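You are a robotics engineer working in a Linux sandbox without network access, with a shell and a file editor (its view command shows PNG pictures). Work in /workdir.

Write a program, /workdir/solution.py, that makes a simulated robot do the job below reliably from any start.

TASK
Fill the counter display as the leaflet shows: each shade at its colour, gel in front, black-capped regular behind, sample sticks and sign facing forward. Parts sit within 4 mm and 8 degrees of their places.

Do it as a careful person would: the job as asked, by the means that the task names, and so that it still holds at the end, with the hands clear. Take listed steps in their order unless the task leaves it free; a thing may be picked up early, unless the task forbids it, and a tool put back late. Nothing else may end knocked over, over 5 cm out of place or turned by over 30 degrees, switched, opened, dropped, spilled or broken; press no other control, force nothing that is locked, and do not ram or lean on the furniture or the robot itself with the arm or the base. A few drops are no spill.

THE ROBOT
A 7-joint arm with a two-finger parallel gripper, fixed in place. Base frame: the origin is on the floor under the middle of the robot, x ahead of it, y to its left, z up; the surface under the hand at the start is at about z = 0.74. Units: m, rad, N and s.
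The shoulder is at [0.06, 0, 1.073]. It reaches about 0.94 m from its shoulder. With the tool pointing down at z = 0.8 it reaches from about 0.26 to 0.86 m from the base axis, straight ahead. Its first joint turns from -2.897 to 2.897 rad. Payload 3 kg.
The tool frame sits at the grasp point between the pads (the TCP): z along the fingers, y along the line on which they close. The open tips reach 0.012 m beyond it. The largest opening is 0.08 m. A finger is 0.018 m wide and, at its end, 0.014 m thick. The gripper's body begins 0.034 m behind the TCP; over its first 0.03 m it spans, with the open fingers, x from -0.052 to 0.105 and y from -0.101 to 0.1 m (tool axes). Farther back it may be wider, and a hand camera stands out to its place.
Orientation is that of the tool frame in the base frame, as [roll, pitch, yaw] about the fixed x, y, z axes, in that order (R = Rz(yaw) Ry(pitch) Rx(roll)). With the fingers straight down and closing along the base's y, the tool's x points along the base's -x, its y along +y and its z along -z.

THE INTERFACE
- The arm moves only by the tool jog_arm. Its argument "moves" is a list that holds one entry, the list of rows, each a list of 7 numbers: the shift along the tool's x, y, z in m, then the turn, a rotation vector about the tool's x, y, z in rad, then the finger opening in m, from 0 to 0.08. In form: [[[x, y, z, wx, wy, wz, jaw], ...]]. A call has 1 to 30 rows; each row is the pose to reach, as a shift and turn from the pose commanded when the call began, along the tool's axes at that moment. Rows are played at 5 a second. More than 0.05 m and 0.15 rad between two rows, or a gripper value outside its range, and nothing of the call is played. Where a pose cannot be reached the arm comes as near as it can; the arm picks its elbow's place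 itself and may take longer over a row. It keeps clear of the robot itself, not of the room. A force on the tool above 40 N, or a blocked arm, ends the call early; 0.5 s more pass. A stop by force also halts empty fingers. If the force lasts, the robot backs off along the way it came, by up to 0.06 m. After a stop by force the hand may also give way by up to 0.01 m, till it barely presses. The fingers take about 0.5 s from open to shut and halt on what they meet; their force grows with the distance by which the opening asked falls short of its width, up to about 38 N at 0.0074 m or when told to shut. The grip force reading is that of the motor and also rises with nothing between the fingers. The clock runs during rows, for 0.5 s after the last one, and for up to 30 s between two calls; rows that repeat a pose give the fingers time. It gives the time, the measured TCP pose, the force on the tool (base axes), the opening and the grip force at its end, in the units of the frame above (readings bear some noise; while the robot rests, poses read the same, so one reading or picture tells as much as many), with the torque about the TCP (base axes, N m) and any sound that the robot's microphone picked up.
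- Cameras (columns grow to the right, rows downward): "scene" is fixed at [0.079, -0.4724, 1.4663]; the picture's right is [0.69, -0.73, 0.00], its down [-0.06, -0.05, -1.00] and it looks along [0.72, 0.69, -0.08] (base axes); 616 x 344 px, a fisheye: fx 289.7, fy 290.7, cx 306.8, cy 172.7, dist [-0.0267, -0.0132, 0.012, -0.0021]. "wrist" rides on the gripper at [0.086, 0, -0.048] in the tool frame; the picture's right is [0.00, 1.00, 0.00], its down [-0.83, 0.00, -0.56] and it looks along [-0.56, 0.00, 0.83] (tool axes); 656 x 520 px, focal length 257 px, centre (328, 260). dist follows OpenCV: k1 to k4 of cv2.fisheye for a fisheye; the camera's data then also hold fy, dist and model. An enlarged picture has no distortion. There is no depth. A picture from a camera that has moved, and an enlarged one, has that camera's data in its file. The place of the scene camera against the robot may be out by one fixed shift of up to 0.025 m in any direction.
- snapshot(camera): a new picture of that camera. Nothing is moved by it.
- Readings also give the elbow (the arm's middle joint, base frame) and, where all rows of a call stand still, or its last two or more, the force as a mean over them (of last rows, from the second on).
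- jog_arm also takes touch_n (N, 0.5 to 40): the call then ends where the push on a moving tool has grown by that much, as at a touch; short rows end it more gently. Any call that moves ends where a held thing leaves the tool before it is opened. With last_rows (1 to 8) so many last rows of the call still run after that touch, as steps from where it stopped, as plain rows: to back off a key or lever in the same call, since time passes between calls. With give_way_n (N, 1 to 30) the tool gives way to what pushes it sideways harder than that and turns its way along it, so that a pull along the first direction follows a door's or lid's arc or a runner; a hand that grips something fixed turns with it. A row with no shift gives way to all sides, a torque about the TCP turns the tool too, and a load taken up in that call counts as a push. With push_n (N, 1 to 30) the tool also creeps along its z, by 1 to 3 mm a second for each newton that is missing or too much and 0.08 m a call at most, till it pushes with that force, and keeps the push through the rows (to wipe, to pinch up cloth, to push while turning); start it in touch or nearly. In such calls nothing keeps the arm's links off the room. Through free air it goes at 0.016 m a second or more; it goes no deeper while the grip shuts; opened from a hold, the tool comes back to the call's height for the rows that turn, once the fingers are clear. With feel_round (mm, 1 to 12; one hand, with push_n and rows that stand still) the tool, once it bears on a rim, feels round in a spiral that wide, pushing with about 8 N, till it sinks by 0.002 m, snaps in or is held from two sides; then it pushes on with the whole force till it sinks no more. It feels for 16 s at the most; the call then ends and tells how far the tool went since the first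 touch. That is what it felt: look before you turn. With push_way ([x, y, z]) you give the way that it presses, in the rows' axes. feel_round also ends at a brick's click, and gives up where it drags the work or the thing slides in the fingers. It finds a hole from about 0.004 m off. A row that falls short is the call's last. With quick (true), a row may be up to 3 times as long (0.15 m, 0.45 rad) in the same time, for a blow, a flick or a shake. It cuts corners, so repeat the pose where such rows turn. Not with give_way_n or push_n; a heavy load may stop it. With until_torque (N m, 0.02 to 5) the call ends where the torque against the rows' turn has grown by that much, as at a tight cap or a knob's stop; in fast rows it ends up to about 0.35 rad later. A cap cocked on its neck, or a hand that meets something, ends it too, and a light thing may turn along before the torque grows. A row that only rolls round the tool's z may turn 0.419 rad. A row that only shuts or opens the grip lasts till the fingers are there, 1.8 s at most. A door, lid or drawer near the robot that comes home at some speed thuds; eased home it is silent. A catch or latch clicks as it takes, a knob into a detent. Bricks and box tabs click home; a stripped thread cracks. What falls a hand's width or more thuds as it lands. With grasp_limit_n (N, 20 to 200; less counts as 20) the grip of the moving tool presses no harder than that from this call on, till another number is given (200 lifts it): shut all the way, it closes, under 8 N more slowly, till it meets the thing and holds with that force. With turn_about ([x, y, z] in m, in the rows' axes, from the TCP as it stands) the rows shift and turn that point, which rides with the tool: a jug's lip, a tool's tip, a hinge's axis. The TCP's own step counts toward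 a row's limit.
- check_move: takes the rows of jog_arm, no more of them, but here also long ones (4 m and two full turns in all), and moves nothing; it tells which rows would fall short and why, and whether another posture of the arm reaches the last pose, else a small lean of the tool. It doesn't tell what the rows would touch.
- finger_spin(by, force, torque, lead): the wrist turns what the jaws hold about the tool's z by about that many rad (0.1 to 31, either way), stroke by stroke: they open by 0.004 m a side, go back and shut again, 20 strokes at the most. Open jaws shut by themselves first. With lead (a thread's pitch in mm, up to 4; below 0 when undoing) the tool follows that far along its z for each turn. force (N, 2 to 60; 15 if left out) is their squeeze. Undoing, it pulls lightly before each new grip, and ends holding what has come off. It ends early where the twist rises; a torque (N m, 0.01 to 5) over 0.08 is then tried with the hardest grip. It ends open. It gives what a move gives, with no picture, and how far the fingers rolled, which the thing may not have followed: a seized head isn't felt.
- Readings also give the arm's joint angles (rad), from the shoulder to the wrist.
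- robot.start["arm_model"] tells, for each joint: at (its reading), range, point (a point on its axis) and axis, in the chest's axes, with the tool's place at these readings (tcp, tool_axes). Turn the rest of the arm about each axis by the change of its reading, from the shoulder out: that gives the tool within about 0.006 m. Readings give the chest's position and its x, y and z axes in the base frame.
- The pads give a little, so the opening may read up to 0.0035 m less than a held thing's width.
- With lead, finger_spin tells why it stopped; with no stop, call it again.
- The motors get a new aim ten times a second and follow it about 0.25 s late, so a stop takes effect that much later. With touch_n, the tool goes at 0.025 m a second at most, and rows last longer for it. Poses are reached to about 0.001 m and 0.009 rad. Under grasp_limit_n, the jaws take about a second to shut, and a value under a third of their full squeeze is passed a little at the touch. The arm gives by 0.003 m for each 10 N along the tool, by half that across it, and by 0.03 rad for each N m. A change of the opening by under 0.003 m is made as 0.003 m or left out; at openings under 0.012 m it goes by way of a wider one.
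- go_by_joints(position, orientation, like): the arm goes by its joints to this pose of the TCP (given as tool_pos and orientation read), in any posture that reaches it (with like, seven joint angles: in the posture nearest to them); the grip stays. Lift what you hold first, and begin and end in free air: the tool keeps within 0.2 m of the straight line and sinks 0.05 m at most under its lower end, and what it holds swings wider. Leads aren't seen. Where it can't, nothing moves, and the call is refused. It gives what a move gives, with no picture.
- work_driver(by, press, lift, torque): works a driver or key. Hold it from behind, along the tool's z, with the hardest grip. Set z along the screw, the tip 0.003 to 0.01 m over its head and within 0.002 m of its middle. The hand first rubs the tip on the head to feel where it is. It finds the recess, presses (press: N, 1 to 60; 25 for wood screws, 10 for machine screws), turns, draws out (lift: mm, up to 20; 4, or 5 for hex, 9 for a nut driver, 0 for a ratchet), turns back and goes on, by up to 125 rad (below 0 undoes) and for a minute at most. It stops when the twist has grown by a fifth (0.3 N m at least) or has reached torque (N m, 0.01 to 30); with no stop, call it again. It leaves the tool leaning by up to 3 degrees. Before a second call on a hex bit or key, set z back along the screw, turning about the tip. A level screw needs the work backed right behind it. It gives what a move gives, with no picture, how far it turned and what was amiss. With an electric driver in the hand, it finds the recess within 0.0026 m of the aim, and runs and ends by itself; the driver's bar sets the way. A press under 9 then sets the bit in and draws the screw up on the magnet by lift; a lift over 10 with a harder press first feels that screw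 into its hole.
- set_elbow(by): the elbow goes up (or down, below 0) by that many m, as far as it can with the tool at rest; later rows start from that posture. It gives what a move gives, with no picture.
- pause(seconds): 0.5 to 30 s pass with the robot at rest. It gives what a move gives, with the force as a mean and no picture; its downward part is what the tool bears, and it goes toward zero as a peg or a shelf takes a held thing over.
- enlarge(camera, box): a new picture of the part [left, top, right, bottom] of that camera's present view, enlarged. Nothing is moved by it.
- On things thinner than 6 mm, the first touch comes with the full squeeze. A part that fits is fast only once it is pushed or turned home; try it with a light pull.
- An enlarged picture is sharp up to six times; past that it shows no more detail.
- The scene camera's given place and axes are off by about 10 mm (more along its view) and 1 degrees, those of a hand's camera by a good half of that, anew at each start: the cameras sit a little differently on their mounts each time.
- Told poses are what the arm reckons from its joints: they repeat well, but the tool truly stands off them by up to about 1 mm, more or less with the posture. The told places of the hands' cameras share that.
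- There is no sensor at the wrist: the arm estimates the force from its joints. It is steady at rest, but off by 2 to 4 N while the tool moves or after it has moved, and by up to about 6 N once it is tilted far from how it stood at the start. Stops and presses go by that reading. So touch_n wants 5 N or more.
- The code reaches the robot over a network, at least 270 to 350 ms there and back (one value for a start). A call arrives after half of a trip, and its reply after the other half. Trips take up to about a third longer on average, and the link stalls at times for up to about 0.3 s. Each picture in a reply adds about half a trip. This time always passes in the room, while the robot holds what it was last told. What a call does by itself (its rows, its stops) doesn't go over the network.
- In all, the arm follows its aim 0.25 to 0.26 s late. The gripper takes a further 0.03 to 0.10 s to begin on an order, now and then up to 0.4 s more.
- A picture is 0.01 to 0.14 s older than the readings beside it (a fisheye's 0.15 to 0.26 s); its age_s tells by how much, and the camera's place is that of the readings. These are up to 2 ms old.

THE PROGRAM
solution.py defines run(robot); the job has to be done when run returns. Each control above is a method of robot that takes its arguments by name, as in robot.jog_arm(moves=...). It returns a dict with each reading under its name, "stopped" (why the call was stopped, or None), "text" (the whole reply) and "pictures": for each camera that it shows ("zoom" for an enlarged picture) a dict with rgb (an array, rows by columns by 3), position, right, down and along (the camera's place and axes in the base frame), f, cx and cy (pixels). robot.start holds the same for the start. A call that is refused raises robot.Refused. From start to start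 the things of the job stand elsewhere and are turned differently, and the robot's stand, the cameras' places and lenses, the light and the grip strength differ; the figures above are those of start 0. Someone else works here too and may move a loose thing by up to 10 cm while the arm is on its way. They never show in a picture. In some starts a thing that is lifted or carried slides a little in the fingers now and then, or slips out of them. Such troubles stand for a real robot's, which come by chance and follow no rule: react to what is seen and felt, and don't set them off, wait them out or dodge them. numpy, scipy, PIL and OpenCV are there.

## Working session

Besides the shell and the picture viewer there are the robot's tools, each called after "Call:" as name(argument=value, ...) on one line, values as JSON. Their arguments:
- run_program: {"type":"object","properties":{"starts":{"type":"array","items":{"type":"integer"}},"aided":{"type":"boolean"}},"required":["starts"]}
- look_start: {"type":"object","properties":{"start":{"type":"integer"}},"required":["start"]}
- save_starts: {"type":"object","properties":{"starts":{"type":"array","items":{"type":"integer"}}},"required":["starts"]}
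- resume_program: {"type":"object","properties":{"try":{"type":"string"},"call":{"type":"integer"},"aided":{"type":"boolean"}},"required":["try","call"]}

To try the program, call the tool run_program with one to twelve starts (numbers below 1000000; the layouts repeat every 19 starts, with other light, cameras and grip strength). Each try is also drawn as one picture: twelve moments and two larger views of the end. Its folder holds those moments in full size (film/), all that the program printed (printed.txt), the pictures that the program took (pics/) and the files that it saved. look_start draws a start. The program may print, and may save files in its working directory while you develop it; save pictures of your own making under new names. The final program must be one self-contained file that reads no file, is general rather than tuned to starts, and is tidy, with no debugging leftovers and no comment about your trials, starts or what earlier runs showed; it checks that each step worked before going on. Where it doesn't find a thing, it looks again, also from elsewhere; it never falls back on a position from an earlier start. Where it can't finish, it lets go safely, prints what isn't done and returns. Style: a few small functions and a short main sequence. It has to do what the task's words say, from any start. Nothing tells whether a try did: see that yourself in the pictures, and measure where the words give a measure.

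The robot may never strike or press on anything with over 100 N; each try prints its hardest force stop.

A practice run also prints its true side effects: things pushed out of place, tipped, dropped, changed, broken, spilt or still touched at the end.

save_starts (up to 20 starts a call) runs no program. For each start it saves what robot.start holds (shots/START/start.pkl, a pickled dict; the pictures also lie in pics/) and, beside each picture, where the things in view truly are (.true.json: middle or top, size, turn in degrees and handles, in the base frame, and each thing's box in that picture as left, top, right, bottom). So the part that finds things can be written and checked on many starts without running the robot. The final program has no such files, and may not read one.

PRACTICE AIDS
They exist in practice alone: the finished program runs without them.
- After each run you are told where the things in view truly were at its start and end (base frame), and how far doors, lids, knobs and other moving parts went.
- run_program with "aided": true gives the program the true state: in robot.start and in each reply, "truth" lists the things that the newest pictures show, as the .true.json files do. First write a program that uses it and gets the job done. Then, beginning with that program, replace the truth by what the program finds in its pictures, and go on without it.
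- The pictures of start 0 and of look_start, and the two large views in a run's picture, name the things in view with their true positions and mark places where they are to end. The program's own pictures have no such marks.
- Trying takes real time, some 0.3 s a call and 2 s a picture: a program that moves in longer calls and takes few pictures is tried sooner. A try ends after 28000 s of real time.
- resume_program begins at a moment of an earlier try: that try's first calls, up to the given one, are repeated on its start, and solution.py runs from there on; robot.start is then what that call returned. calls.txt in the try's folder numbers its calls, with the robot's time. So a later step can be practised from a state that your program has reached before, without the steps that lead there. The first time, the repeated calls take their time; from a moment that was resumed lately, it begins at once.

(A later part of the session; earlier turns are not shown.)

View /workdir/dev/m.png

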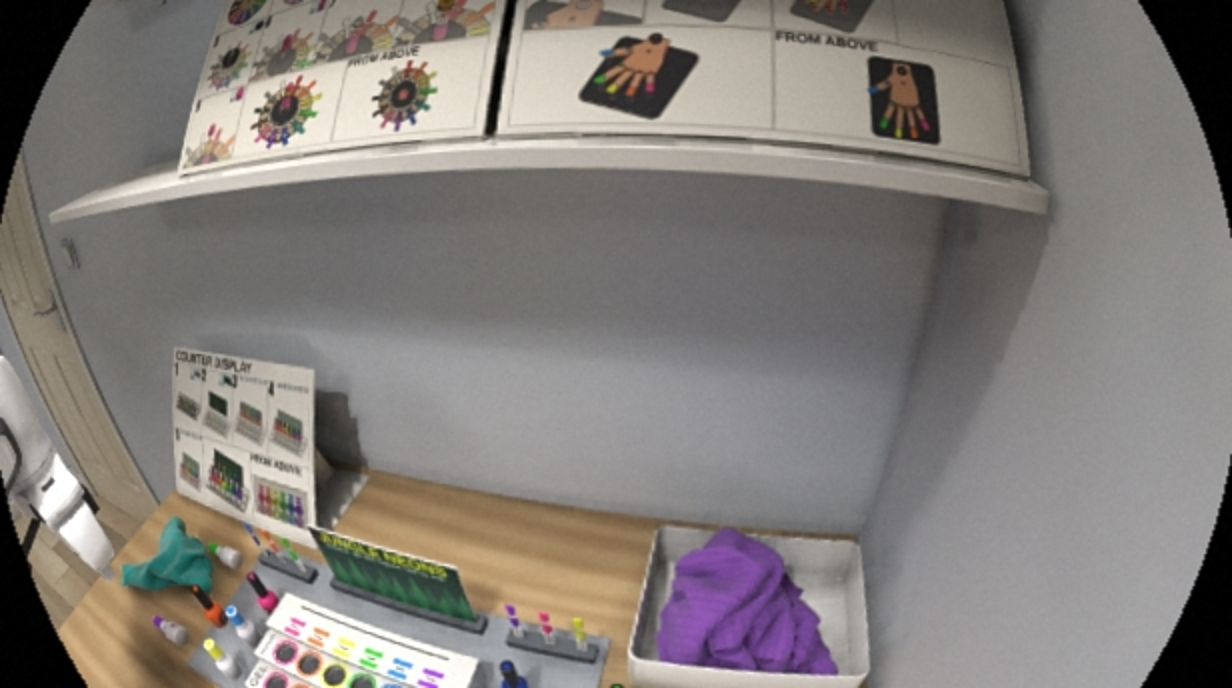

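```bash
cd /workdir/dev; wc -l p/*.py; cat p/10_geom.py p/20_shapes.py p/30_view.py
```

```text
   71 p/10_geom.py
  104 p/20_shapes.py
  174 p/30_view.py
   53 p/40_find.py
  130 p/45_search.py
  135 p/50_arm.py
  109 p/60_plan.py
  401 p/70_job.py
 1177 total
"""Fills the stepped counter display in the leaflet's order: sign, sticks, regular, gel.

Poses are 4 x 4 matrices in the base frame.  The display's frame has x along its rows (pink to
purple), y toward its back and its origin on the counter.  A part's frame has z along the part,
from its foot up; sticks and sign face along their -y.
"""
import contextlib
import functools
import heapq
import itertools
from collections import namedtuple

import cv2
import numpy as np
from scipy.ndimage import gaussian_filter1d, map_coordinates
from scipy.spatial.transform import Rotation

inv, norm, rad = np.linalg.inv, np.linalg.norm, np.radians
MM = 0.001
UP = np.array([0.0, 0.0, 1.0])


# ---------------------------------------------------------------- poses

def pose(position=(0, 0, 0), axes=np.eye(3)):
    matrix = np.eye(4)
    matrix[:3, :3], matrix[:3, 3] = axes, position
    return matrix


def shift(x=0.0, y=0.0, z=0.0):
    return pose((x, y, z))


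def turn(x=0.0, y=0.0, z=0.0):
    return pose(axes=Rotation.from_rotvec([x, y, z]).as_matrix())


def raised(place, by):
    return shift(z=by) @ place


def from_vector(v):
    return shift(*v[:3]) @ turn(*v[3:])


def to_vector(matrix):
    return np.r_[matrix[:3, 3], Rotation.from_matrix(matrix[:3, :3]).as_rotvec()]


def carry(matrix, points):
    return np.asarray(points) @ matrix[:3, :3].T + matrix[:3, 3]


def unit(v):
    return v / (norm(v, axis=-1, keepdims=True) + 1e-12)


def along(position, z, x):
    """The frame at a position with this z axis, and its x axis as near to x as can be."""
    y = unit(np.cross(z, x))
    return pose(position, np.column_stack([np.cross(y, z), y, z]))


def alike(a, b, distance=0.02, angle=0.16):
    return norm(a[:3, 3] - b[:3, 3]) < distance and np.sum(a[:3, :3] * b[:3, :3]) > 1 + 2 * np.cos(angle)


def lean_of(matrix):
    return np.arccos(np.clip(matrix[2, 2], -1, 1))


# ---------------------------------------------------------------- the kit, as convex pieces (mm)

Piece = namedtuple("Piece", "paint points")

# Hue and its tolerance in degrees, and the least saturation.
SHADES = {"pink": (334, 20, 0.25), "orange": (16, 13, 0.42), "yellow": (64, 18, 0.28),
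          "green": (118, 22, 0.25), "blue": (219, 27, 0.30), "purple": (279, 24, 0.22)}
PAINTS = dict(SHADES, leaf=(135, 40, 0.12), cloth=(175, 18, 0.3), wood=(33, 13, 0.24))
COLUMN = {shade: (i - 2.5) * 44 for i, shade in enumerate(SHADES)}
# For each kind of part: y of its row, height of the rim and depth of the hole.
ROWS = {"sign": (67.5, 60, 16), "stick": (32.5, 60, 16), "regular": (-7.5, 48, 12), "gel": (-55.5, 30, 12)}
COUNTER_Z, BOARD, CELL = 0.74, 8 * MM, 2 * MM


def box(paint, x, y, z):
    return Piece(paint, np.array(list(itertools.product(x, y, z))) * MM)


def lathe(paint, profile, x=0, y=0):
    a = np.arange(40) * np.pi / 20
    rings = [np.column_stack([x + r * np.cos(a), y + r * np.sin(a), 0 * a + z]) for z, r in profile]
    return Piece(paint, np.vstack(rings) * MM)


def nail_tip(paint, foot):
    a = np.linspace(0, np.pi, 9)
    profile = [(0.2, 1.9), (1.6, 3.3), (4.2, 4.8), (8.4, 5.85), (14, 6.1), (24, 6.1)]
    rings = [np.column_stack([r * np.cos(a), -0.55 * r * np.sin(a), 0 * a + foot + z]) for z, r in profile]
    return Piece(paint, np.vstack(rings) * MM)


def shape_of(kind, shade):
    body = [(0, 15), (0.6, 15.7), (2, 16.45), (30, 16.4), (33, 14.8), (37, 10.7), (40.5, 7.2)]
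    if kind == "regular":
        return [lathe(shade, body), lathe("dark", [(41, 9.45), (82.5, 8.85), (83.6, 8.3), (84, 7)]),
                lathe(shade, [(84.1, 4)])]
    if kind == "gel":
        return [lathe("white", body), lathe("white", [(41, 9.5), (51.7, 9.45)]), lathe(shade, [(51.7, 9.5), (75, 9.15)]),
                lathe("white", [(75, 9.1), (76.3, 8.7), (77, 7.6)]), lathe(shade, [(77.2, 7.5)])]
    if kind == "stick":
        return [box("white", (-6.05, 6.05), (-1, 1), (0, 45.7)), nail_tip(shade, 46), nail_tip(shade, 76)]
    return [box("leaf", (-120, 120), (-1.5,), (0, 140)), box("white", (-120, 120), (-1.5, 1.5), (140,)),
            *(box("white", (x,), (-1.5, 1.5), (0, 140)) for x in (-120, 120))]


def display_shape():
    pieces = [box("dark", (-120.6, 120.6), (65.6, 69.4), (60,))]
    for shade, x in COLUMN.items():
        pieces += [lathe(shade, [(ROWS[row][1] + 0.3, 21.15)], x, ROWS[row][0]) for row in ("gel", "regular")]
        pieces += [box(shade, (x - 14, x + 14), (y - 4, y + 4), (60.3,)) for y in (23.5, 41.5)]
    return pieces


def steps_shape():
    return [box(None, (-158, 158), (front, 80), (8, top)) for front, top in ((-80, 30), (-32, 48), (16, 60))]


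def board_shape():
    """The board under the display, and the racks on it."""
    return [box(None, (-301, 301), (-98, 188), (0, 8)), box(None, (-295, 295), (132, 164), (8, 26))]


def finger_shape(width):
    half = width / 2 / MM
    return [Piece(None, np.vstack([box(None, x, (s * (half + inner), s * (half + outer)), (z,)).points
                                   for x, inner, outer, z in sections]))
            for s in (-1, 1)
            for sections in ([((-9, 9), -0.5, 15, 12), ((-9, 9), -0.5, 15, -8)],
                             [((-9, 9), 5, 15, -4), ((-11, 11), 13, 27, -26), ((-11, 11), 13, 27, -40)])]


def crust(x, y, z, pitch=7):
    """Points all over the faces of a box."""
    points = box(None, *(np.linspace(a, b, int(abs(b - a) / pitch) + 2) for a, b in (x, y, z))).points
    return points[np.any((points == points.min(0)) | (points == points.max(0)), axis=1)]


# The gripper's body, the block on its back, the camera and its stalk, and the wrist.
HAND = np.vstack([crust((-21, 21), (-101, 101), (-34, -60)), crust((-30, 30), (-101, 101), (-60, -100), 10),
                  crust((-52, -28), (-13, 13), (-50, -96)), crust((72, 115), (-17, 17), (-44, -88)),
                  crust((30, 72), (-10, 10), (-62, -96)), crust((-44, 44), (-44, 44), (-105, -250), 15)])
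BELLY = box(None, (0,), range(-100, 101, 20), range(-40, 201, 20)).points


@functools.lru_cache
def hand_points(width):
    fingers = [(x, side * (width / 2 / MM + y), z) for side in (-1, 1) for x in (-9, -3, 3, 9) for z in range(12, -31, -6)
               for y in np.linspace(0, min(18 - z / 3, 27), 4)]
    return np.vstack([np.array(fingers) * MM, HAND])


class Thing:
    """Something with a known shape, and the pose in which it was last seen."""

    def __init__(self, kind, shade=None):
        self.kind, self.shade, self.pose = kind, shade, None
        self.tried = self.seated = False  # whether it was brought to its hole, and seen home there
        self.pieces = display_shape() if kind == "display" else shape_of(kind, shade)
        self.name = f"{shade} {kind}" if shade else kind
        self.points = np.vstack([piece.points for piece in self.pieces])
        self.bottle, self.length = kind in ("gel", "regular"), self.points[:, 2].max()
        self.middle = UP * self.length / 2


# ---------------------------------------------------------------- pictures

class Eye:
    """What is learnt about the hand camera: its error on the mount and its colour cast."""

    def __init__(self, tool, picture):
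        self.on_tool = inv(tool) @ told_pose(picture)
        self.error, self.gain = np.eye(4), np.ones(3, np.float32)


def told_pose(picture):
    axes = np.column_stack([picture["right"], picture["down"], picture["along"]])
    return pose(picture["position"], Rotation.from_matrix(axes).as_matrix())


class View:
    """One picture of the hand camera, with its geometry and maps of the paints in it."""

    def __init__(self, eye, picture, width):
        self.eye, self.raw, self.told = eye, picture["rgb"], told_pose(picture)
        self.f, self.centre = picture["f"], np.array([picture["cx"], picture["cy"]]) - 0.5
        self.tool, self.fingers = self.told @ inv(eye.on_tool), finger_shape(width)
        self.size = np.array(self.raw.shape[1::-1])
        self.develop()

    def develop(self):
        self.rgb = cv2.GaussianBlur(self.raw * self.eye.gain / 255, (0, 0), 0.7)
        self.hsv, self.maps = cv2.cvtColor(self.rgb, cv2.COLOR_RGB2HSV), {}
        self.free = np.ones(self.raw.shape[:2], np.uint8)
        for piece in self.fingers + [box(None, (-22, 22), (-100, 100), (-33, -45))]:
            outline = cv2.convexHull(self.pixels(carry(self.tool, piece.points)).astype(np.int32))
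            cv2.fillConvexPoly(self.free, outline, 0)
            cv2.polylines(self.free, [outline], True, 0, int(self.f / 50))

    def origin(self):
        return (self.told @ self.eye.error)[:3, 3]

    def pixels(self, points, error=None):
        local = carry(inv(self.told @ (self.eye.error if error is None else error)), points)
        return np.clip(local[..., :2] / np.maximum(local[..., 2:], 1e-3) * self.f + self.centre, -3e4, 3e4)

    def at(self, image, pixels):
        """The image's values at these pixels; 0 outside of it."""
        index = np.rint(pixels).astype(int)
        inside = np.all((index >= 0) & (index < self.size), axis=-1)
        index[~inside] = 0
        return image[index[..., 1], index[..., 0]] * inside

    def paint(self, name):
        """How much each pixel looks like this paint, from 0 to 1."""
        if name not in self.maps:
            hue, saturation, value = cv2.split(self.hsv)
            if name == "dark":
                self.maps[name] = ramp(value, 0.42, 0.24) * ramp(saturation * value, 0.16, 0.10)
            elif name == "white":
                self.maps[name] = ramp(saturation, 0.30, 0.16) * ramp(value, 0.22, 0.34)
            else:
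                middle, tolerance, least = PAINTS[name]
                off = np.abs((hue - middle + 180) % 360 - 180)
                self.maps[name] = (ramp(off, tolerance + 3, tolerance - 3) * ramp(saturation, least, least + 0.15)
                                   * ramp(saturation * value, 0.03, 0.10))
            if name == "leaf":
                self.maps[name] = np.maximum(self.maps[name], 0.8 * self.paint("dark"))
        return self.maps[name]


def ramp(x, zero, one):
    return np.clip((x - zero) / (one - zero), 0, 1)


# ---------------------------------------------------------------- fitting outlines to pictures

def outline_points(view, thing, place, others, floor):
    """Visible points on the outlines of a thing's pieces: paint, point on the thing, pixel normal."""
    drawn = [(piece, where, owner) for owner, where in [(thing, place)] + [(t, t.pose) for t in others]
             for piece in owner.pieces]
    origin = view.origin()
    drawn.sort(key=lambda d: -norm(carry(d[1], d[0].points.mean(0)) - origin) - {"display": 2, "sign": 1}.get(d[2].kind, 0))
    order, hulls = np.zeros(view.free.shape, np.int16), []
    for k, (piece, where, _) in enumerate(drawn, 1):
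        pixels = view.pixels(carry(where, piece.points))
        corners = cv2.convexHull(pixels.astype(np.float32), returnPoints=False)[:, 0]
        cv2.fillConvexPoly(order, np.rint(pixels[corners] * 4).astype(np.int32), k, shift=2)
        hulls.append((piece.points[corners], pixels[corners]))
    paints = np.array([None] + [piece.paint for piece, _, _ in drawn])
    narrow = thing.kind == "sign"  # seen edge-on, its short ends and the creases between them tell the most
    for k, ((piece, _, owner), (points, pixels)) in enumerate(zip(drawn, hulls), 1):
        if owner is not thing:
            continue
        sides, steps = np.roll(pixels, -1, 0) - pixels, np.roll(points, -1, 0) - points
        run = np.r_[0, np.cumsum(norm(steps, axis=1))]
        stations = np.arange(0.5 * MM, run[-1], max(1.2 * MM, run[-1] / 150, 3 * norm(place[:3, 3] - origin) / view.f))
        if narrow:
            stations = np.r_[stations, (run[:-1] + np.outer(np.linspace(0.3, 0.7, 8), np.diff(run))).ravel()]
        side = np.searchsorted(run, stations) - 1
        samples = points[side] + steps[side] * ((stations - run[side]) / np.diff(run)[side])[:, None]
        normals = unit(sides[side][:, ::-1] * [1, -1])
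        world = carry(place, samples)
        spots = view.pixels(world)
        inner, outer = view.at(order, spots - 1.5 * normals), view.at(order, spots + 2 * normals)
        seen = (inner == k) & (outer <= k) & ((paints[outer] != piece.paint) | narrow) & (world[:, 2] > floor)
        seen &= (view.at(view.free, spots + 4 * normals) > 0) & (view.at(view.free, spots - 4 * normals) > 0)
        if seen.any():
            yield piece.paint, samples[seen], normals[seen]


def find_edges(view, paint, spots, normals, reach, inset):
    """Along each normal, the offset in pixels at which the paint ends, and how clear that edge is."""
    steps = np.arange(-np.ceil(reach) - 3, np.ceil(reach) + 3.1, 0.5)
    line = np.moveaxis(spots[:, None] + normals[:, None] * steps[:, None], -1, 0)[::-1]
    rgb = np.stack([map_coordinates(view.rgb[..., c], line, order=1, mode="nearest") for c in range(3)], -1)
    painted = map_coordinates(view.paint(paint), line, order=1, mode="nearest")
    slope = norm(gaussian_filter1d(rgb, 1.2, axis=1, order=1), axis=2) * 2
    middle, after = slope[:, 5:-5], painted[:, 10:]
    # Gloss pales a paint toward its edge, so paint farther in counts too.
    before = np.maximum(painted[:, :-10], 0.5 * view.at(view.paint(paint), spots - inset * normals)[:, None])
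    peak = (middle >= slope[:, 4:-6]) & (middle >= slope[:, 6:-4])
    clear = middle * peak * before * (1 - after * (0.6 if paint in ("white", "dark") else 0.95))
    best = np.argmax(np.sqrt(clear) * np.exp(-0.7 * (steps[5:-5] / reach) ** 2), axis=1)
    row = np.arange(len(spots))
    left, top, right = (slope[row, best + 5 + d] for d in (-1, 0, 1))
    fine = np.clip(0.25 * (left - right) / np.minimum(left - 2 * top + right, -1e-9), -0.25, 0.25)
    return steps[best + 5] + fine, ramp(clear[row, best], 0.004, 0.03)


def fit(views, thing, start, doubt, others=(), pivot=None, reaches=(5, 3, 2, 1, 1), floor=0.0, calibrate=False):
    """Moves a thing's model onto its edges in the views.

    doubt tells how far (mm, degrees) it may be from start along and about the pivot's axes.
    Gives its pose and the share of its outline that has an edge under it.  With calibrate, the
    camera's error on its mount is solved for too.
    """
    pivot, eye = start if pivot is None else pivot, views[0].eye
    sigma = np.r_[np.array(doubt[:3]) * MM, rad(doubt[3:])]
    x, behind = np.zeros(6), inv(pivot) @ start
    if calibrate:
        x, sigma = np.r_[x, to_vector(eye.error)], np.r_[sigma, [6 * MM] * 3, [0.012] * 3]

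    def place(x):
        return pivot @ from_vector(x[:6]) @ behind

    def misses(x):
        where, error = place(x), from_vector(x[6:]) if calibrate else None
        return np.concatenate([np.sum((view.pixels(carry(where, points), error) - edges) * normals, 1)
                               for view, points, normals, edges in found])

    for reach in reaches:
        found, trust, grain = [], [], []
        for view in views:
            scale = view.f * MM / norm(carry(place(x), thing.pieces[0].points.mean(0)) - view.origin())
            rows = []
            for paint, points, normals in outline_points(view, thing, place(x), others, floor):
                spots = view.pixels(carry(place(x), points))
                offsets, clear = find_edges(view, paint, spots, normals, max(reach * scale, 2), 6 * scale)
                rows.append((points, normals, spots + normals * offsets[:, None]))
                trust.append(clear)
                grain.append(np.full(len(clear), 0.4 + 0.2 * reach * scale))
            if rows:
                found.append((view, *map(np.vstack, zip(*rows))))
        if not found:
            return start, 0.0
        trust, grain = np.concatenate(trust), np.concatenate(grain)
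        miss, origin = misses(x), x.copy()
        slopes = np.column_stack([(misses(x + 1e-5 * e) - miss) / 1e-5 for e in np.eye(len(x))])
        for k in range(8):
            left = (miss + slopes @ (x - origin)) / grain
            weight = trust / (1 + (left / max(1, 3 - k)) ** 2) ** 2 / (3 * grain) ** 2
            stiffness = slopes.T @ (slopes * weight[:, None]) + np.diag(sigma ** -2.0)
            x = x - np.linalg.solve(stiffness, slopes.T @ (weight * left * grain) + x / sigma ** 2)
        if calibrate:
            eye.error = from_vector(x[6:])
    return place(x), np.sum((trust > 0.25) * (np.abs(left) < 1.7)) / (len(trust) + 5)
```

```bash
cd /workdir/dev; cat p/40_find.py p/45_search.py p/50_arm.py
```

```text
# ---------------------------------------------------------------- searching pictures

def ring_centres(view):
    """Likely places of the coloured rings in a view, taken to lie halfway up the display."""
    steps = np.arange(-0.6, 0.6, 2 * MM)
    grid = np.stack(np.meshgrid(steps, steps, [0]), -1)[:, :, 0] + [*view.origin()[:2], COUNTER_Z + 0.039]
    spots = view.pixels(grid)
    radius = 2 * np.hypot(*np.mgrid[-13:14, -13:14])
    ring, hole = np.abs(radius - 19.4) < 2.5, (radius < 14) | (np.abs(radius - 25) < 1)
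    found = []
    for shade in SHADES:
        flat = view.at(view.paint(shade) * view.free, spots)
        match = cv2.filter2D(flat, -1, ring / ring.sum() - 2.0 * hole / hole.sum())
        peaks = (match > 0.15) & (match == cv2.dilate(match, np.ones((15, 15))))
        found += [(shade, centre) for centre in grid[peaks][np.argsort(-match[peaks])[:3]]]
    return found


def display_likeness(view, place):
    """How many of the display's rings and bars show their colour if it stands in this place."""
    total = 0.0
    for piece in display_shape()[1:]:
        middle = piece.points.mean(0)
        points = middle + (piece.points - middle) * (0.92 if len(piece.points) > 4 else 0.5)
        spots = view.pixels(carry(place, points))
        total += np.mean(view.at(view.paint(piece.paint), spots) * view.at(view.free, spots))
    return total


def spot_display(view, display):
    """The display's rough pose in a view, or None."""
    guesses, origin = [], view.origin()
    for (a, p), (b, q) in itertools.combinations(ring_centres(view), 2):
        apart = (COLUMN[b] - COLUMN[a]) * MM
        if apart and abs(norm(q - p) - apart) < 0.004 + 0.06 * apart:
            for y, z, _ in (ROWS["gel"], ROWS["regular"]):
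                centre = origin + (p - origin) * (COUNTER_Z + z * MM - origin[2]) / (p[2] - origin[2])
                guesses.append(along(centre, UP, q - p) @ shift(-COLUMN[a] * MM, -y * MM, -z * MM))
    guesses.sort(key=lambda guess: -display_likeness(view, guess))
    fits = [fit([view], display, guess, (8, 8, 4, 0.3, 0.3, 3))[0] for guess in guesses[:3]]
    best = max(fits, key=lambda place: display_likeness(view, place), default=None)
    return best if best is not None and display_likeness(view, best) > 4 else None


def colour_cast(views, display):
    """The gains that make the display's top white."""
    points = carry(display.pose, [(x * MM, y * MM, 0.06) for x in range(-150, 151, 10) for y in (52, 58, 75)])
    rgb = np.vstack([np.column_stack([view.at(view.raw[..., c] * view.free, view.pixels(points)) for c in range(3)])
                     for view in views]).astype(np.float32)
    rgb = rgb[(rgb.min(1) > 60) & (rgb.max(1) < 245)]
    return np.median(rgb.mean(1, keepdims=True) / rgb, axis=0) if len(rgb) > 10 else np.ones(3, np.float32)



def painted(views, paint, points):
    """For each point, the sum of this paint over the views and the number of views that show it."""
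    total = shown = 0
    for view in views:
        spots = view.pixels(points)
        free = view.at(view.free, spots)
        total, shown = total + view.at(view.paint(paint), spots) * free, shown + free
    return total, shown


def likeness(views, thing, places):
    """For each place, how well the thing's large pieces would show their paints there, from 0 to 1."""
    scores, chance = [], np.random.default_rng(0)
    for paint, points in thing.pieces:
        if np.ptp(points[:, 2]) > 15 * MM and np.ptp(points[:, 0]) > 0:
            middle = (points.min(0) + points.max(0)) / 2
            probes = middle + (chance.choice(points, 24) - middle) * chance.uniform(0.45, 0.95, (24, 1))
            total, shown = painted(views, paint, np.array([carry(place, probes) for place in places]))
            scores.append(total.sum(1) / (shown.sum(1) + 3))
    return np.prod(scores, axis=0) ** (1 / len(scores))


def disc(radius):
    size = 2 * round(radius / CELL) + 1
    return cv2.getStructuringElement(cv2.MORPH_ELLIPSE, (size, size))


class Counter:
    """A map of the counter round the board, with the heights of what must be left alone."""

    def __init__(self, frame, views):
        self.frame, self.corner = frame, np.array([-0.65, -0.45])
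        x, y = np.meshgrid(np.arange(650) * CELL + self.corner[0], np.arange(420) * CELL + self.corner[1])
        self.grid = carry(frame, np.dstack([x, y, 0 * x]))
        self.board = self.draw(np.zeros(x.shape, np.float32), frame, board_shape()[:1])
        (wood, shown), (cloth, _) = painted(views, "wood", self.grid), painted(views, "cloth", self.grid)
        cloth = cv2.morphologyEx(np.uint8(cloth > 0.7 * shown), cv2.MORPH_OPEN, disc(0.004))
        hidden = np.uint8((wood < 0.4) & (shown > 0) & (self.board == 0) & (cv2.dilate(cloth, disc(0.02)) == 0))
        bulky = hidden & cv2.dilate(cv2.erode(hidden, disc(0.03)), disc(0.048))
        self.cloth, self.clutter = cloth * 0.03, np.float32(cv2.dilate(bulky, np.ones((13, 13))) * 0.10)
        self.clutter[y > 0.29] = 1.0

    def cells(self, points):
        """Column and row in the map, and height over the counter."""
        local = carry(inv(self.frame), points)
        return np.clip((local[..., :2] - self.corner) / CELL, 0, np.array(self.grid.shape[1::-1]) - 1), local[..., 2]

    def at(self, heights, points):
        columns, rows = np.rint(self.cells(points)[0]).astype(int).T
        return self.frame[2, 3] + heights[rows, columns]

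    def floor(self, point):
        return self.at(self.board, point)

    def draw(self, heights, place, pieces):
        for piece in pieces:
            cells, z = self.cells(carry(place, piece.points))
            layer = np.zeros_like(heights)
            cv2.fillConvexPoly(layer, cv2.convexHull(np.int32(cells * 16)), float(z.max()), shift=4)
            np.maximum(heights, layer, out=heights)
        return heights


def guesses(views, thing, counter, stances):
    """Poses that put the thing's coloured piece on a patch of its colour, the likeliest first."""
    paint, points = next(piece for piece in thing.pieces if piece.paint not in ("white", "dark"))
    middle, axes = (points.min(0) + points.max(0)) / 2, pose(axes=counter.frame[:3, :3])
    grid = counter.grid[::2, ::2] + UP * carry(stances[0], middle)[2]
    total, shown = painted(views, paint, grid)
    layer = np.float32(total / (shown + 1))
    layer = cv2.GaussianBlur(layer, (0, 0), 1.2) - 0.7 * cv2.GaussianBlur(layer, (0, 0), 6)
    peaks = (layer > 0.06) & (layer == cv2.dilate(layer, np.ones((5, 5)))) & (counter.clutter[::2, ::2] < 0.05)
    places = [pose(spot, (axes @ stance)[:3, :3]) @ shift(*-middle)
              for spot in grid[peaks][np.argsort(-layer[peaks])[:25]] for stance in stances]
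    return [places[k] for k in np.argsort(-likeness(views, thing, places))] if places else []


def spine(thing, place):
    return carry(place, np.outer(np.linspace(0.1, 0.9, 5), UP * thing.length))


def climb(views, thing, place):
    """Slides and turns a guess over the counter to where its paints match best."""
    chance, size = np.random.default_rng(0), np.ptp(thing.points, axis=0).max()
    for spread in (0.1, 0.05, 0.025):
        centre = shift(*carry(place, thing.middle))
        steps = chance.normal(size=(60, 3)) * spread * (1, 1, lean_of(place) > 0.5 or size > 0.2)
        places = [place] + [centre @ shift(x * size, y * size) @ turn(z=2 * a) @ inv(centre) @ place for x, y, a in steps]
        place = places[np.argmax(likeness(views, thing, places))]
    return place


def refit(views, thing, place, counter, others):
    """Fits a part that rests near this place; gives its pose and the share of its outline that was seen."""
    floor, doubt, hidden = counter.floor(place[:3, 3]), (8, 8, 3, 5, 5, 8), 0.0
    display = next(other for other in others if other.kind == "display")
    if lean_of(place) < 0.5 and np.all(np.abs((inv(display.pose) @ place)[:2, 3]) < (0.158, 0.08)):
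        doubt, hidden = (2, 2, 3, 2, 2, 0.3), place[2, 3] + ROWS[thing.kind][2] * MM
    elif lean_of(place) < 0.5 and thing.bottle:
        place, doubt = raised(place, floor - place[2, 3]), (8, 8, 0.3, 0.2, 0.2, 0.1)
    elif lean_of(place) < 0.5:  # in a rack
        place, hidden = raised(place, floor - place[2, 3]), floor + 0.02
        doubt = (8, 8, 0.3, 2, 2, 4 if thing.kind == "sign" else 0.3)
    return fit(views, thing, place, doubt, others, pivot=shift(*carry(place, thing.middle)),
               reaches=(10, 6, 3, 2, 1.5, 1) if doubt[0] > 2 else (6, 4, 2, 1.5, 1), floor=hidden)


def find(views, thing, counter, others):
    """The pose of a part that stands or lies anywhere on the counter, and how well it matches."""
    def judged(guess):
        place, share = refit(views, thing, guess, counter, others)
        return place, np.sqrt(share * likeness(views, thing, [place])[0])

    rest = 16.5 * MM if thing.bottle else 3 * MM
    lying = [turn(z=a) @ shift(z=rest + BOARD / 2) @ turn(x=side * np.pi / 2)
             for a in np.arange(16) * np.pi / 8 for side in ((1,) if thing.bottle else (1, -1))]
    taken = np.array([point for other in others for point in spine(other, other.pose)])
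    best = (None, 0.0) if thing.pose is None else judged(thing.pose)
    for stances in ([shift(z=BOARD / 2 if thing.bottle else BOARD)], lying):
        tried = []
        for guess in guesses(views, thing, counter, stances) if best[1] <= 0.6 else ():
            line = spine(thing, guess)
            if len(tried) == 8 or best[1] > 0.6:
                break
            if norm(taken[:, None] - line, axis=2).min() > 0.017 and all(np.abs(line - old).max() > 0.025 for old in tried):
                tried.append(line)
                best = max(best, judged(climb(views, thing, guess)), key=lambda pair: pair[1])
    return best


# ---------------------------------------------------------------- the arm

class Trouble(Exception):
    """A step did not go as planned."""


def hand_at(frame, position, heading=0.0, tilt=0.0):
    """A tool pose in a frame.  Heading 0 looks along the frame's y; tilt swings the fingers that way."""
    return frame @ shift(*position) @ turn(z=heading) @ turn(x=tilt) @ along((0, 0, 0), -UP, (0, -1, 0))


def wrist_range(angle):
    return (angle + rad(135)) % (2 * np.pi) - rad(135)


def heading_of(tool):
    """The hand's heading, counted so that going from one to another keeps the wrist in its range."""
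    radial = np.arctan2(tool[1, 3], tool[0, 3])
    return radial + wrist_range(np.arctan2(-tool[0, 1], tool[1, 1]) - radial)


def path(corners, step=0.04, angle=0.12, rest=0):
    """Evenly spaced poses from corner to corner, without the first; each corner is held for some rows."""
    poses = []
    for start, end in zip(corners, corners[1:]):
        spin, way = heading_of(end) - heading_of(start), end[:3, 3] - start[:3, 3]
        swing = to_vector(inv(start) @ turn(z=-spin) @ end)[3:]
        count = int(max(norm(way) / step, (abs(spin) + norm(swing)) / angle)) + 1
        poses += [pose(start[:3, 3] + way * s, (turn(z=spin * s) @ start @ turn(*swing * s))[:3, :3])
                  for s in np.arange(1, count + 1) / count] + [end] * rest
    return poses


class Arm:
    """The robot's controls, in poses of the base frame."""

    def __init__(self, robot):
        self.robot, self.jaw = robot, 0.08
        self.read(robot.start)
        self.aim, self.eye = self.pose, Eye(self.pose, robot.start["pictures"]["wrist"])
        self.shoulder = np.add(robot.start["chest position"], robot.start["arm_model"]["point"][0])

    def read(self, reply):
        self.pose = pose(reply["tool_pos"], Rotation.from_euler("xyz", reply["orientation"]).as_matrix())
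        self.width, self.force, self.stopped = reply["width"], np.array(reply["wrist_force"]), reply["stopped"]
        self.joints = np.array(reply["joint angles"])

    def rows(self, poses):
        return [[[*map(float, to_vector(inv(self.aim) @ p)), float(self.jaw)] for p in poses]]

    def move(self, *targets, step=0.04, angle=0.12, rest=1, pressing=False, **options):
        """Goes through the poses; tells whether nothing stopped it."""
        poses = path([self.aim, *targets], step, angle, rest)
        for k in range(0, len(poses), 30):
            part = poses[k:k + 30]
            self.read(self.robot.jog_arm(moves=self.rows(part), **options))
            off = to_vector(inv(part[-1]) @ self.pose)
            if norm(off[:3]) > 8 * MM or norm(off[3:]) > 0.06:
                self.stopped = self.stopped or "it fell short"
            # The servo's steady offset is taken into the aim, but only half of its scatter.
            trust = 1 if self.stopped else 0 if pressing else 1 if norm(off[:3]) > 1.5 * MM else 0.5
            self.aim = part[-1] @ from_vector(off * trust)
            if self.stopped:
                return False
        return True

    def go(self, *targets, **options):
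        if not self.move(*targets, **options):
            raise Trouble(f"the arm was stopped ({self.stopped})")

    def grip(self, jaw, **options):
        self.jaw = float(np.clip(jaw, 0, 0.08))
        self.read(self.robot.jog_arm(moves=self.rows([self.aim] * 3), **options))

    def rise(self, height):
        return self.move(raised(self.aim, max(COUNTER_Z + height - self.aim[2, 3], 0)))

    def unwind(self, rest):
        """Brings the elbow back up, high over the counter, if it has wandered off to the side."""
        if abs(self.joints[2]) > 0.8 and self.rise(0.36):
            like = [np.arctan2(*(rest[:3, 3] - self.shoulder)[1::-1]), *self.robot.start["joint angles"][1:6], 0]
            orientation = Rotation.from_matrix(rest[:3, :3]).as_euler("xyz")
            #D note('unwind', self.joints)
            with contextlib.suppress(self.robot.Refused):
                self.read(self.robot.go_by_joints(position=rest[:3, 3].tolist(), orientation=orientation.tolist(),
                                                  like=list(map(float, like))))
                self.aim = self.pose
            #D note('   to', self.joints, mmdeg(inv(rest) @ self.pose))

    def reaches(self, *targets):
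        poses = path([self.aim, *targets], 0.3, 0.9)[:30]
        return "would fall short" not in self.robot.check_move(moves=self.rows(poses))["text"]

    def wrist(self, tool):
        """Where the forearm meets the wrist, and the forearm's way from there with the elbow up."""
        flange = carry(tool, (0, 0, -0.207))
        centre = flange + 0.088 * along(flange, tool[:3, 2], self.shoulder - flange)[:3, 0]
        line, length = along(centre, unit(self.shoulder - centre), UP), norm(self.shoulder - centre)
        bend = np.arccos(np.clip((0.0476 + length ** 2) / (0.7856 * length), -1, 1)) + 0.2
        return line @ turn(y=bend)

    def points(self, tool, hand):
        """The hand's points at this pose, and points under the wrist and forearm."""
        belly = carry(self.wrist(tool), BELLY) - 0.06 * UP
        return np.vstack([carry(tool, hand), belly])

    def strain(self, tool):
        """How awkward a pose is: stretched or cramped, near the end of the wrist's turn, or bent back."""
        wrist = self.wrist(tool)
        stretch, local = norm(wrist[:3, 3] - self.shoulder), inv(tool) @ wrist
        twists = np.array([np.arctan2(local[1, 3], local[0, 3]), heading_of(tool) - np.arctan2(tool[1, 3], tool[0, 3])])
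        twist = np.abs(wrist_range(twists) - rad(45)).max()
        bent = np.arctan2(local[:2, 2] @ unit(local[:2, 3]), -local[2, 2])
        if stretch > 0.716 or twist > rad(158):
            return np.inf
        return (2 * ramp(stretch, 0.68, 0.716) ** 2 + 2 * ramp(stretch, 0.36, 0.26)
                + ramp(twist, rad(125), rad(158)) + 2 * ramp(bent, 0.25, -0.6))

    def look(self, points=None, margin=0.012):
        """A new view: the whole picture, or enlarged round these points."""
        if points is None:
            return View(self.eye, self.robot.snapshot(camera="wrist")["pictures"]["wrist"], self.width)
        lens = self.robot.start["pictures"]["wrist"]
        size = np.array(lens["rgb"].shape[1::-1])
        local = carry(inv(self.pose @ self.eye.on_tool @ self.eye.error), points)
        depth = np.maximum(local[:, 2:], 0.02)
        spots, room = local[:, :2] / depth * lens["f"] + [lens["cx"], lens["cy"]], margin / depth * lens["f"]
        low, high = np.maximum((spots - room).min(0), 0), np.minimum((spots + room).max(0), size)
        half = np.clip(np.max((high - low) / size), 1 / 6, 0.9) * size / 2
        middle = np.clip((low + high) / 2, half, size - half)
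        window = [int(round(v)) for v in (*(middle - half), *(middle + half))]
        return View(self.eye, self.robot.enlarge(camera="wrist", box=window)["pictures"]["zoom"], self.width)
```

```bash
cd /workdir/dev; cat p/60_plan.py; cat x_log.py; cat common.py
```

```text
# ---------------------------------------------------------------- choosing grasps and ways

# The tool's pose in the part's frame as the fingers close, and once they have lined the part up.
Grasp = namedtuple("Grasp", "tool hold width cost")
GAP_TO_TAKE, GAP_TO_LEAVE = 12 * MM, 4 * MM


class Relief:
    """The heights of all that stands on the counter."""

    def __init__(self, counter, things):
        self.counter, self.grown = counter, {}
        self.heights = counter.draw(counter.clutter.copy(), counter.frame, board_shape())
        for thing in things:
            counter.draw(self.heights, thing.pose, steps_shape() if thing.kind == "display" else thing.pieces)

    def lifts(self, points, margins):
        """For each margin, how far the points must rise to clear everything by that much."""
        cells, z = self.counter.cells(points)
        columns, rows = np.rint(cells).astype(int).T
        for margin in margins:
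            if margin not in self.grown:
                grown = cv2.dilate(self.heights, disc(margin))
                self.grown[margin] = grown + np.where(grown > 0.01, margin, 1.5 * MM)
            yield np.max(self.grown[margin][rows, columns] - z)

    def crowding(self, points):
        """A cost that grows as the points near something, or reach into the cloth."""
        tight = [lift > 0 for lift in self.lifts(points, (0, 2 * MM, 4 * MM, 8 * MM, 14 * MM))]
        cells, z = self.counter.cells(points)
        columns, rows = np.rint(cells).astype(int).T
        return np.inf if tight[0] else np.dot(tight[1:], (1.5, 0.8, 0.4, 0.2)) + 0.05 * np.sum(self.counter.cloth[rows, columns] > z)


def upright(thing):
    return lean_of(thing.pose) < 0.5


def grasp_at(tool, width, cost):
    """A grasp; the closing fingers centre the part's axis between them and turn it square to them."""
    axis, point = tool[2, :3], carry(inv(tool), UP * tool[2, 3])
    squared = shift(point[0], 0, point[2]) @ turn(*np.cross(axis, unit(axis * (1, 0, 1)))) @ shift(*-point)
    return Grasp(tool, tool @ inv(squared), width * MM, cost)


def standing_grasps(thing):
    if thing.kind == "sign":
        # Near one end, so that the camera looks down that edge at the foot's corner.
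        return [grasp_at(hand_at(np.eye(4), (side * 0.075, 0, 0.126), side * np.pi / 2, rad(tilt)), 3, abs(tilt) / 30)
                for side in (-1, 1) for tilt in (0, 10, 20, -10)]
    if thing.kind == "stick":
        return [grasp_at(hand_at(np.eye(4), (0, 0, 0.089), 0, rad(tilt)), 12, abs(tilt - 20) / 30) for tilt in range(10, 56, 5)]
    return [grasp_at(hand_at(np.eye(4), (0, 0, thing.length - 0.010), rad(heading), rad(tilt)), 19, abs(tilt - 8) / 40)
            for heading in range(0, 360, 15) for tilt in range(-32, 49, 8)]


def lying_grasps(thing, to_stand):
    """Grasps across a lying part: slanting over its top end to stand it up, or any that shifts it."""
    level = inv(thing.pose) @ along(thing.pose[:3, 3], thing.pose[:3, 2], np.cross(thing.pose[:3, 2], UP))
    top = (thing.length - 0.015, 19 if thing.bottle else 12)
    if to_stand:
        choices = itertools.product([top], (0,), (40, 45, 50), (0,), (0,))
    else:
        choices = itertools.product([top, (0.015, 33 if thing.bottle else 12)], (0, 1), range(45, 136, 15),
                                    range(-24, 25, 8) if thing.bottle else (0,), (0, -15, 15) if thing.bottle else (0,))
    return [grasp_at(hand_at(level @ shift(0, -up * MM, at) @ turn(y=rad(skew)), (0, 0, 0), rad(roll), rad(slant))
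                     @ turn(z=flip * np.pi), width, up / 10 + abs(roll) / 24 + abs(skew) / 10 + abs(slant - 90) / 90 * (not to_stand))
            for (at, width), flip, slant, roll, skew in choices for up in (0, 3, 6, 9)]


def plans(arm, relief, thing, grasps, goals, shunned):
    """Pairs of a grasp and a goal that suit the arm and leave room at both ends, the best first."""
    def cost(tool, opening):
        strain = arm.strain(tool)
        return strain + relief.crowding(arm.points(tool, hand_points(opening))) if strain < np.inf else strain

    ticket = itertools.count()
    queue = sorted((grasp.cost, next(ticket), grasp, None, False) for grasp in grasps)
    while queue and queue[0][0] < np.inf:
        total, _, grasp, goal, ready = heapq.heappop(queue)
        tools = [thing.pose @ grasp.tool] + ([] if goal is None else [goal @ grasp.hold])
        if any(alike(tool, old) for tool in tools for old in shunned):
            continue
        if ready:
            #D note(thing.name, total, 'take', brief(inv(relief.counter.frame) @ tools[0]), 'leave', brief(inv(relief.counter.frame) @ tools[1]))
            yield grasp, goal
            continue
        total += cost(tools[-1], grasp.width + (GAP_TO_TAKE if goal is None else GAP_TO_LEAVE))
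        if total < np.inf:
            for place, extra in goals(grasp) if goal is None else [(goal, 0)]:
                heapq.heappush(queue, (total + extra, next(ticket), grasp, place, goal is not None))


def route(arm, relief, start, end, hand, margin):
    """The corners of a clear way: up over the height of any bottle, across (maybe round by the front) and down."""
    level = max(start[2, 3], end[2, 3])
    first, last = raised(start, level - start[2, 3]), raised(end, level - end[2, 3])
    frame, ways = relief.counter.frame, []
    for front in (None, 0.0, -0.15):
        corners = [first, last]
        if front is not None:
            corners[1:1] = [shift(*frame[:3, 1] * min(front - carry(inv(frame), p[:3, 3])[1], 0)) @ p for p in corners]
        points = np.vstack([arm.points(p, hand) for p in [first] + path(corners, 0.015)])
        lift = max(*relief.lifts(points, [margin]), COUNTER_Z + 0.1 - points[:, 2].min(), 0)
        ways.append((lift + 0.02 * (front is not None), [raised(p, lift) for p in corners] + [end]))
    corners = [start] + min(ways, key=lambda way: way[0])[1]
    return [corner for before, corner in zip(corners, corners[1:]) if corner is end or not alike(before, corner, MM, 0.01)]


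import pickle, time
np.set_printoptions(precision=2,suppress=True,linewidth=200)
LOG=open('log.txt','w'); KEPT=[]; CALLS=[0,None]
def mmdeg(T): v=to_vector(T); return np.r_[v[:3]*1000,np.degrees(v[3:])]
def note(*a): print(f'[{CALLS[0]}]',*[f'{x:.2f}' if isinstance(x,(float,np.floating)) else x for x in a],file=LOG,flush=True)
def keep(tag,views,things,**kw):
    import zlib
    V=[dict(png=cv2.imencode('.png',v.raw)[1],told=v.told,f=v.f,centre=v.centre,width=2*abs(v.fingers[0].points[0,1])+0.001) for v in views]
    with open('kept.pkl','ab') as f: pickle.dump(dict(tag=tag,call=CALLS[0],views=V,eye=dict(views[0].eye.__dict__),things=[(t.kind,t.shade,t.pose) for t in things],truth=CALLS[1],**kw),f)
class Counted:
    def __init__(s,r): s.r=r; s.start=r.start; s.Refused=r.Refused
    def __getattr__(s,n):
        def f(**k):
            CALLS[0]+=1; r=getattr(s.r,n)(**k)
            if r.get('truth'): CALLS[1]=r['truth']
            if n!='check_move' and ((r.get('stopped') and 'as much as was asked' not in r['stopped']) or 'ound' in r['text']): note('  !',n,(r.get('stopped') or '')[:150],[l for l in r['text'].splitlines() if 'ound' in l])
            return r
        return f
_run=run
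def run(robot):
    t=time.process_time(); _run(Counted(robot)); note('end cpu',time.process_time()-t)
def brief(T):
    z=T[:3,2]; return '(%.0f %.0f %.0f h%.0f t%.0f>%.0f)'%(*T[:3,3]*1000,np.degrees(np.arctan2(-T[1,1],-T[0,1])),np.degrees(np.arccos(-z[2])),np.degrees(np.arctan2(-z[0],z[1])))
import glob,pickle,sys,time,json
exec(''.join(open(f).read() for f in sorted(glob.glob('/workdir/dev/p/*.py'))))
from PIL import Image
np.set_printoptions(precision=2,suppress=True,linewidth=200)
def toolpose(r): return pose(r['tool_pos'],Rotation.from_euler('xyz',r['orientation']).as_matrix())
def pic(r): return list(r['pictures'].values())[0]
def mmdeg(T): v=to_vector(T); return np.r_[v[:3]*1000,np.degrees(v[3:])]
def overlay(view,things,crop=None,scale=1,floor=0,others=()):
    im=cv2.resize(view.raw,None,fx=scale,fy=scale,interpolation=cv2.INTER_CUBIC); allp=[]
    for t in things:
        for paint,P,N in outline_points(view,t,t.pose,[o for o in list(things)+list(others) if o is not t],floor):
            U=(view.pixels(carry(t.pose,P))+.5)*scale-.5; allp.append(U)
            for u in U: cv2.circle(im,tuple(np.rint(u*16).astype(int)),12,(255,0,0) if paint not in('pink','orange') else (0,255,255),-1,cv2.LINE_AA,4)
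    if crop and allp:
        U=np.vstack(allp); c=(U.min(0)+U.max(0))/2
        im=cv2.getRectSubPix(im,crop,tuple(map(float,np.rint(c))))
    return im
def sheet(ims,cols,name='dev/m.png',rot=True):
    h=max(i.shape[0] for i in ims);w=max(i.shape[1] for i in ims)
    S=np.zeros((h*((len(ims)+cols-1)//cols),w*cols,3),np.uint8)
    for j,i in enumerate(ims): S[j//cols*h:j//cols*h+i.shape[0],j%cols*w:j%cols*w+i.shape[1]]=i[::-1,::-1] if rot else i
    Image.fromarray(S).save('/workdir/'+name)
def survey_data(s):
    d=pickle.load(open(f'/workdir/runs/006_start{s}/out.pkl','rb'))
    eye=Eye(toolpose(d['start']),d['start']['pictures']['wrist'])
    cal=[View(eye,pic(r),0.08) for n,r in d['out'] if n=='cal']
    D=Thing('display'); D.pose=spot_display(cal[0],D)
    eye.gain=colour_cast(cal,D)
    for v in cal: v.develop()
    D.pose,q=fit(cal,D,D.pose,(10,10,6,0.3,0.3,2),reaches=(6,4,3,2,1,1),calibrate=True)
    truth={t['name']:t for n,r in [(0,d['start'])]+d['out'] for t in r['truth']}
    return d,eye,D,q,truth
def load(name):
    d=pickle.load(open('/workdir/'+name,'rb')); eye=Eye.__new__(Eye); eye.__dict__.update(d['eye'])
    def up(v):
        if isinstance(v,dict) and v.get('view'):
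            T=v['told']; return View(eye,dict(rgb=v['rgb'],position=T[:3,3],right=T[:3,0],down=T[:3,1],along=T[:3,2],f=v['f'],cx=v['centre'][0]+.5,cy=v['centre'][1]+.5),v['width'])
        if isinstance(v,list): return [up(x) for x in v]
        if isinstance(v,dict): return {k:up(x) for k,x in v.items()}
        return v
    d=up(d); d['eye']=eye; return d
_S=None
def sur(s,names=('sur',)):
    global _S
    _S=_S or pickle.load(open('/workdir/dev/sur.pkl','rb')); c=_S[s]
    eye=Eye.__new__(Eye); eye.__dict__.update(c['eye']); D=Thing('display'); D.pose=c['D']
    return [View(eye,p,0.08) for n,p in c['pics'] if n in names],D,c['truth']
def ortho(V,F,z=0,xr=(-.6,.6),yr=(-.45,.4),step=.002):
    g=np.stack(np.meshgrid(np.arange(*xr,step),np.arange(*yr,step)[::-1],[z]),-1)[:,:,0]; W=carry(F,g)
    best=np.full(g.shape[:2],9.);out=np.zeros(g.shape,np.uint8)
    for v in V:
        u=v.pixels(W); d=norm(W-v.origin(),axis=-1); ok=(v.at(v.free,u)>0)&(d<best); best[ok]=d[ok]
        for c in range(3): out[...,c][ok]=v.at(v.raw[...,c],u)[ok]
    for x in np.arange(-.6,.61,.1):
        for y in np.arange(-.4,.41,.1): cv2.circle(out,(int((x-xr[0])/step),int((yr[1]-y)/step)),2,(255,0,0),-1)
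    return out
def kept(run):
    f=open(glob.glob(f'/workdir/runs/{run}*/kept.pkl')[0],'rb'); out=[]
    while True:
        try: d=pickle.load(f)
        except EOFError: return out
        out.append(d)
def unpack(d,eye=None):
    if eye is None: eye=Eye.__new__(Eye); eye.__dict__.update(d['eye'])
    V=[]
    for v in d['views']:
        T=v['told']; V.append(View(eye,dict(rgb=cv2.imdecode(v['png'],1),position=T[:3,3],right=T[:3,0],down=T[:3,1],along=T[:3,2],f=v['f'],cx=v['centre'][0]+.5,cy=v['centre'][1]+.5),v['width']))
    th=[]
    for k,s,p in d['things']: t=Thing(k,s); t.pose=p; th.append(t)
    return V,th
```

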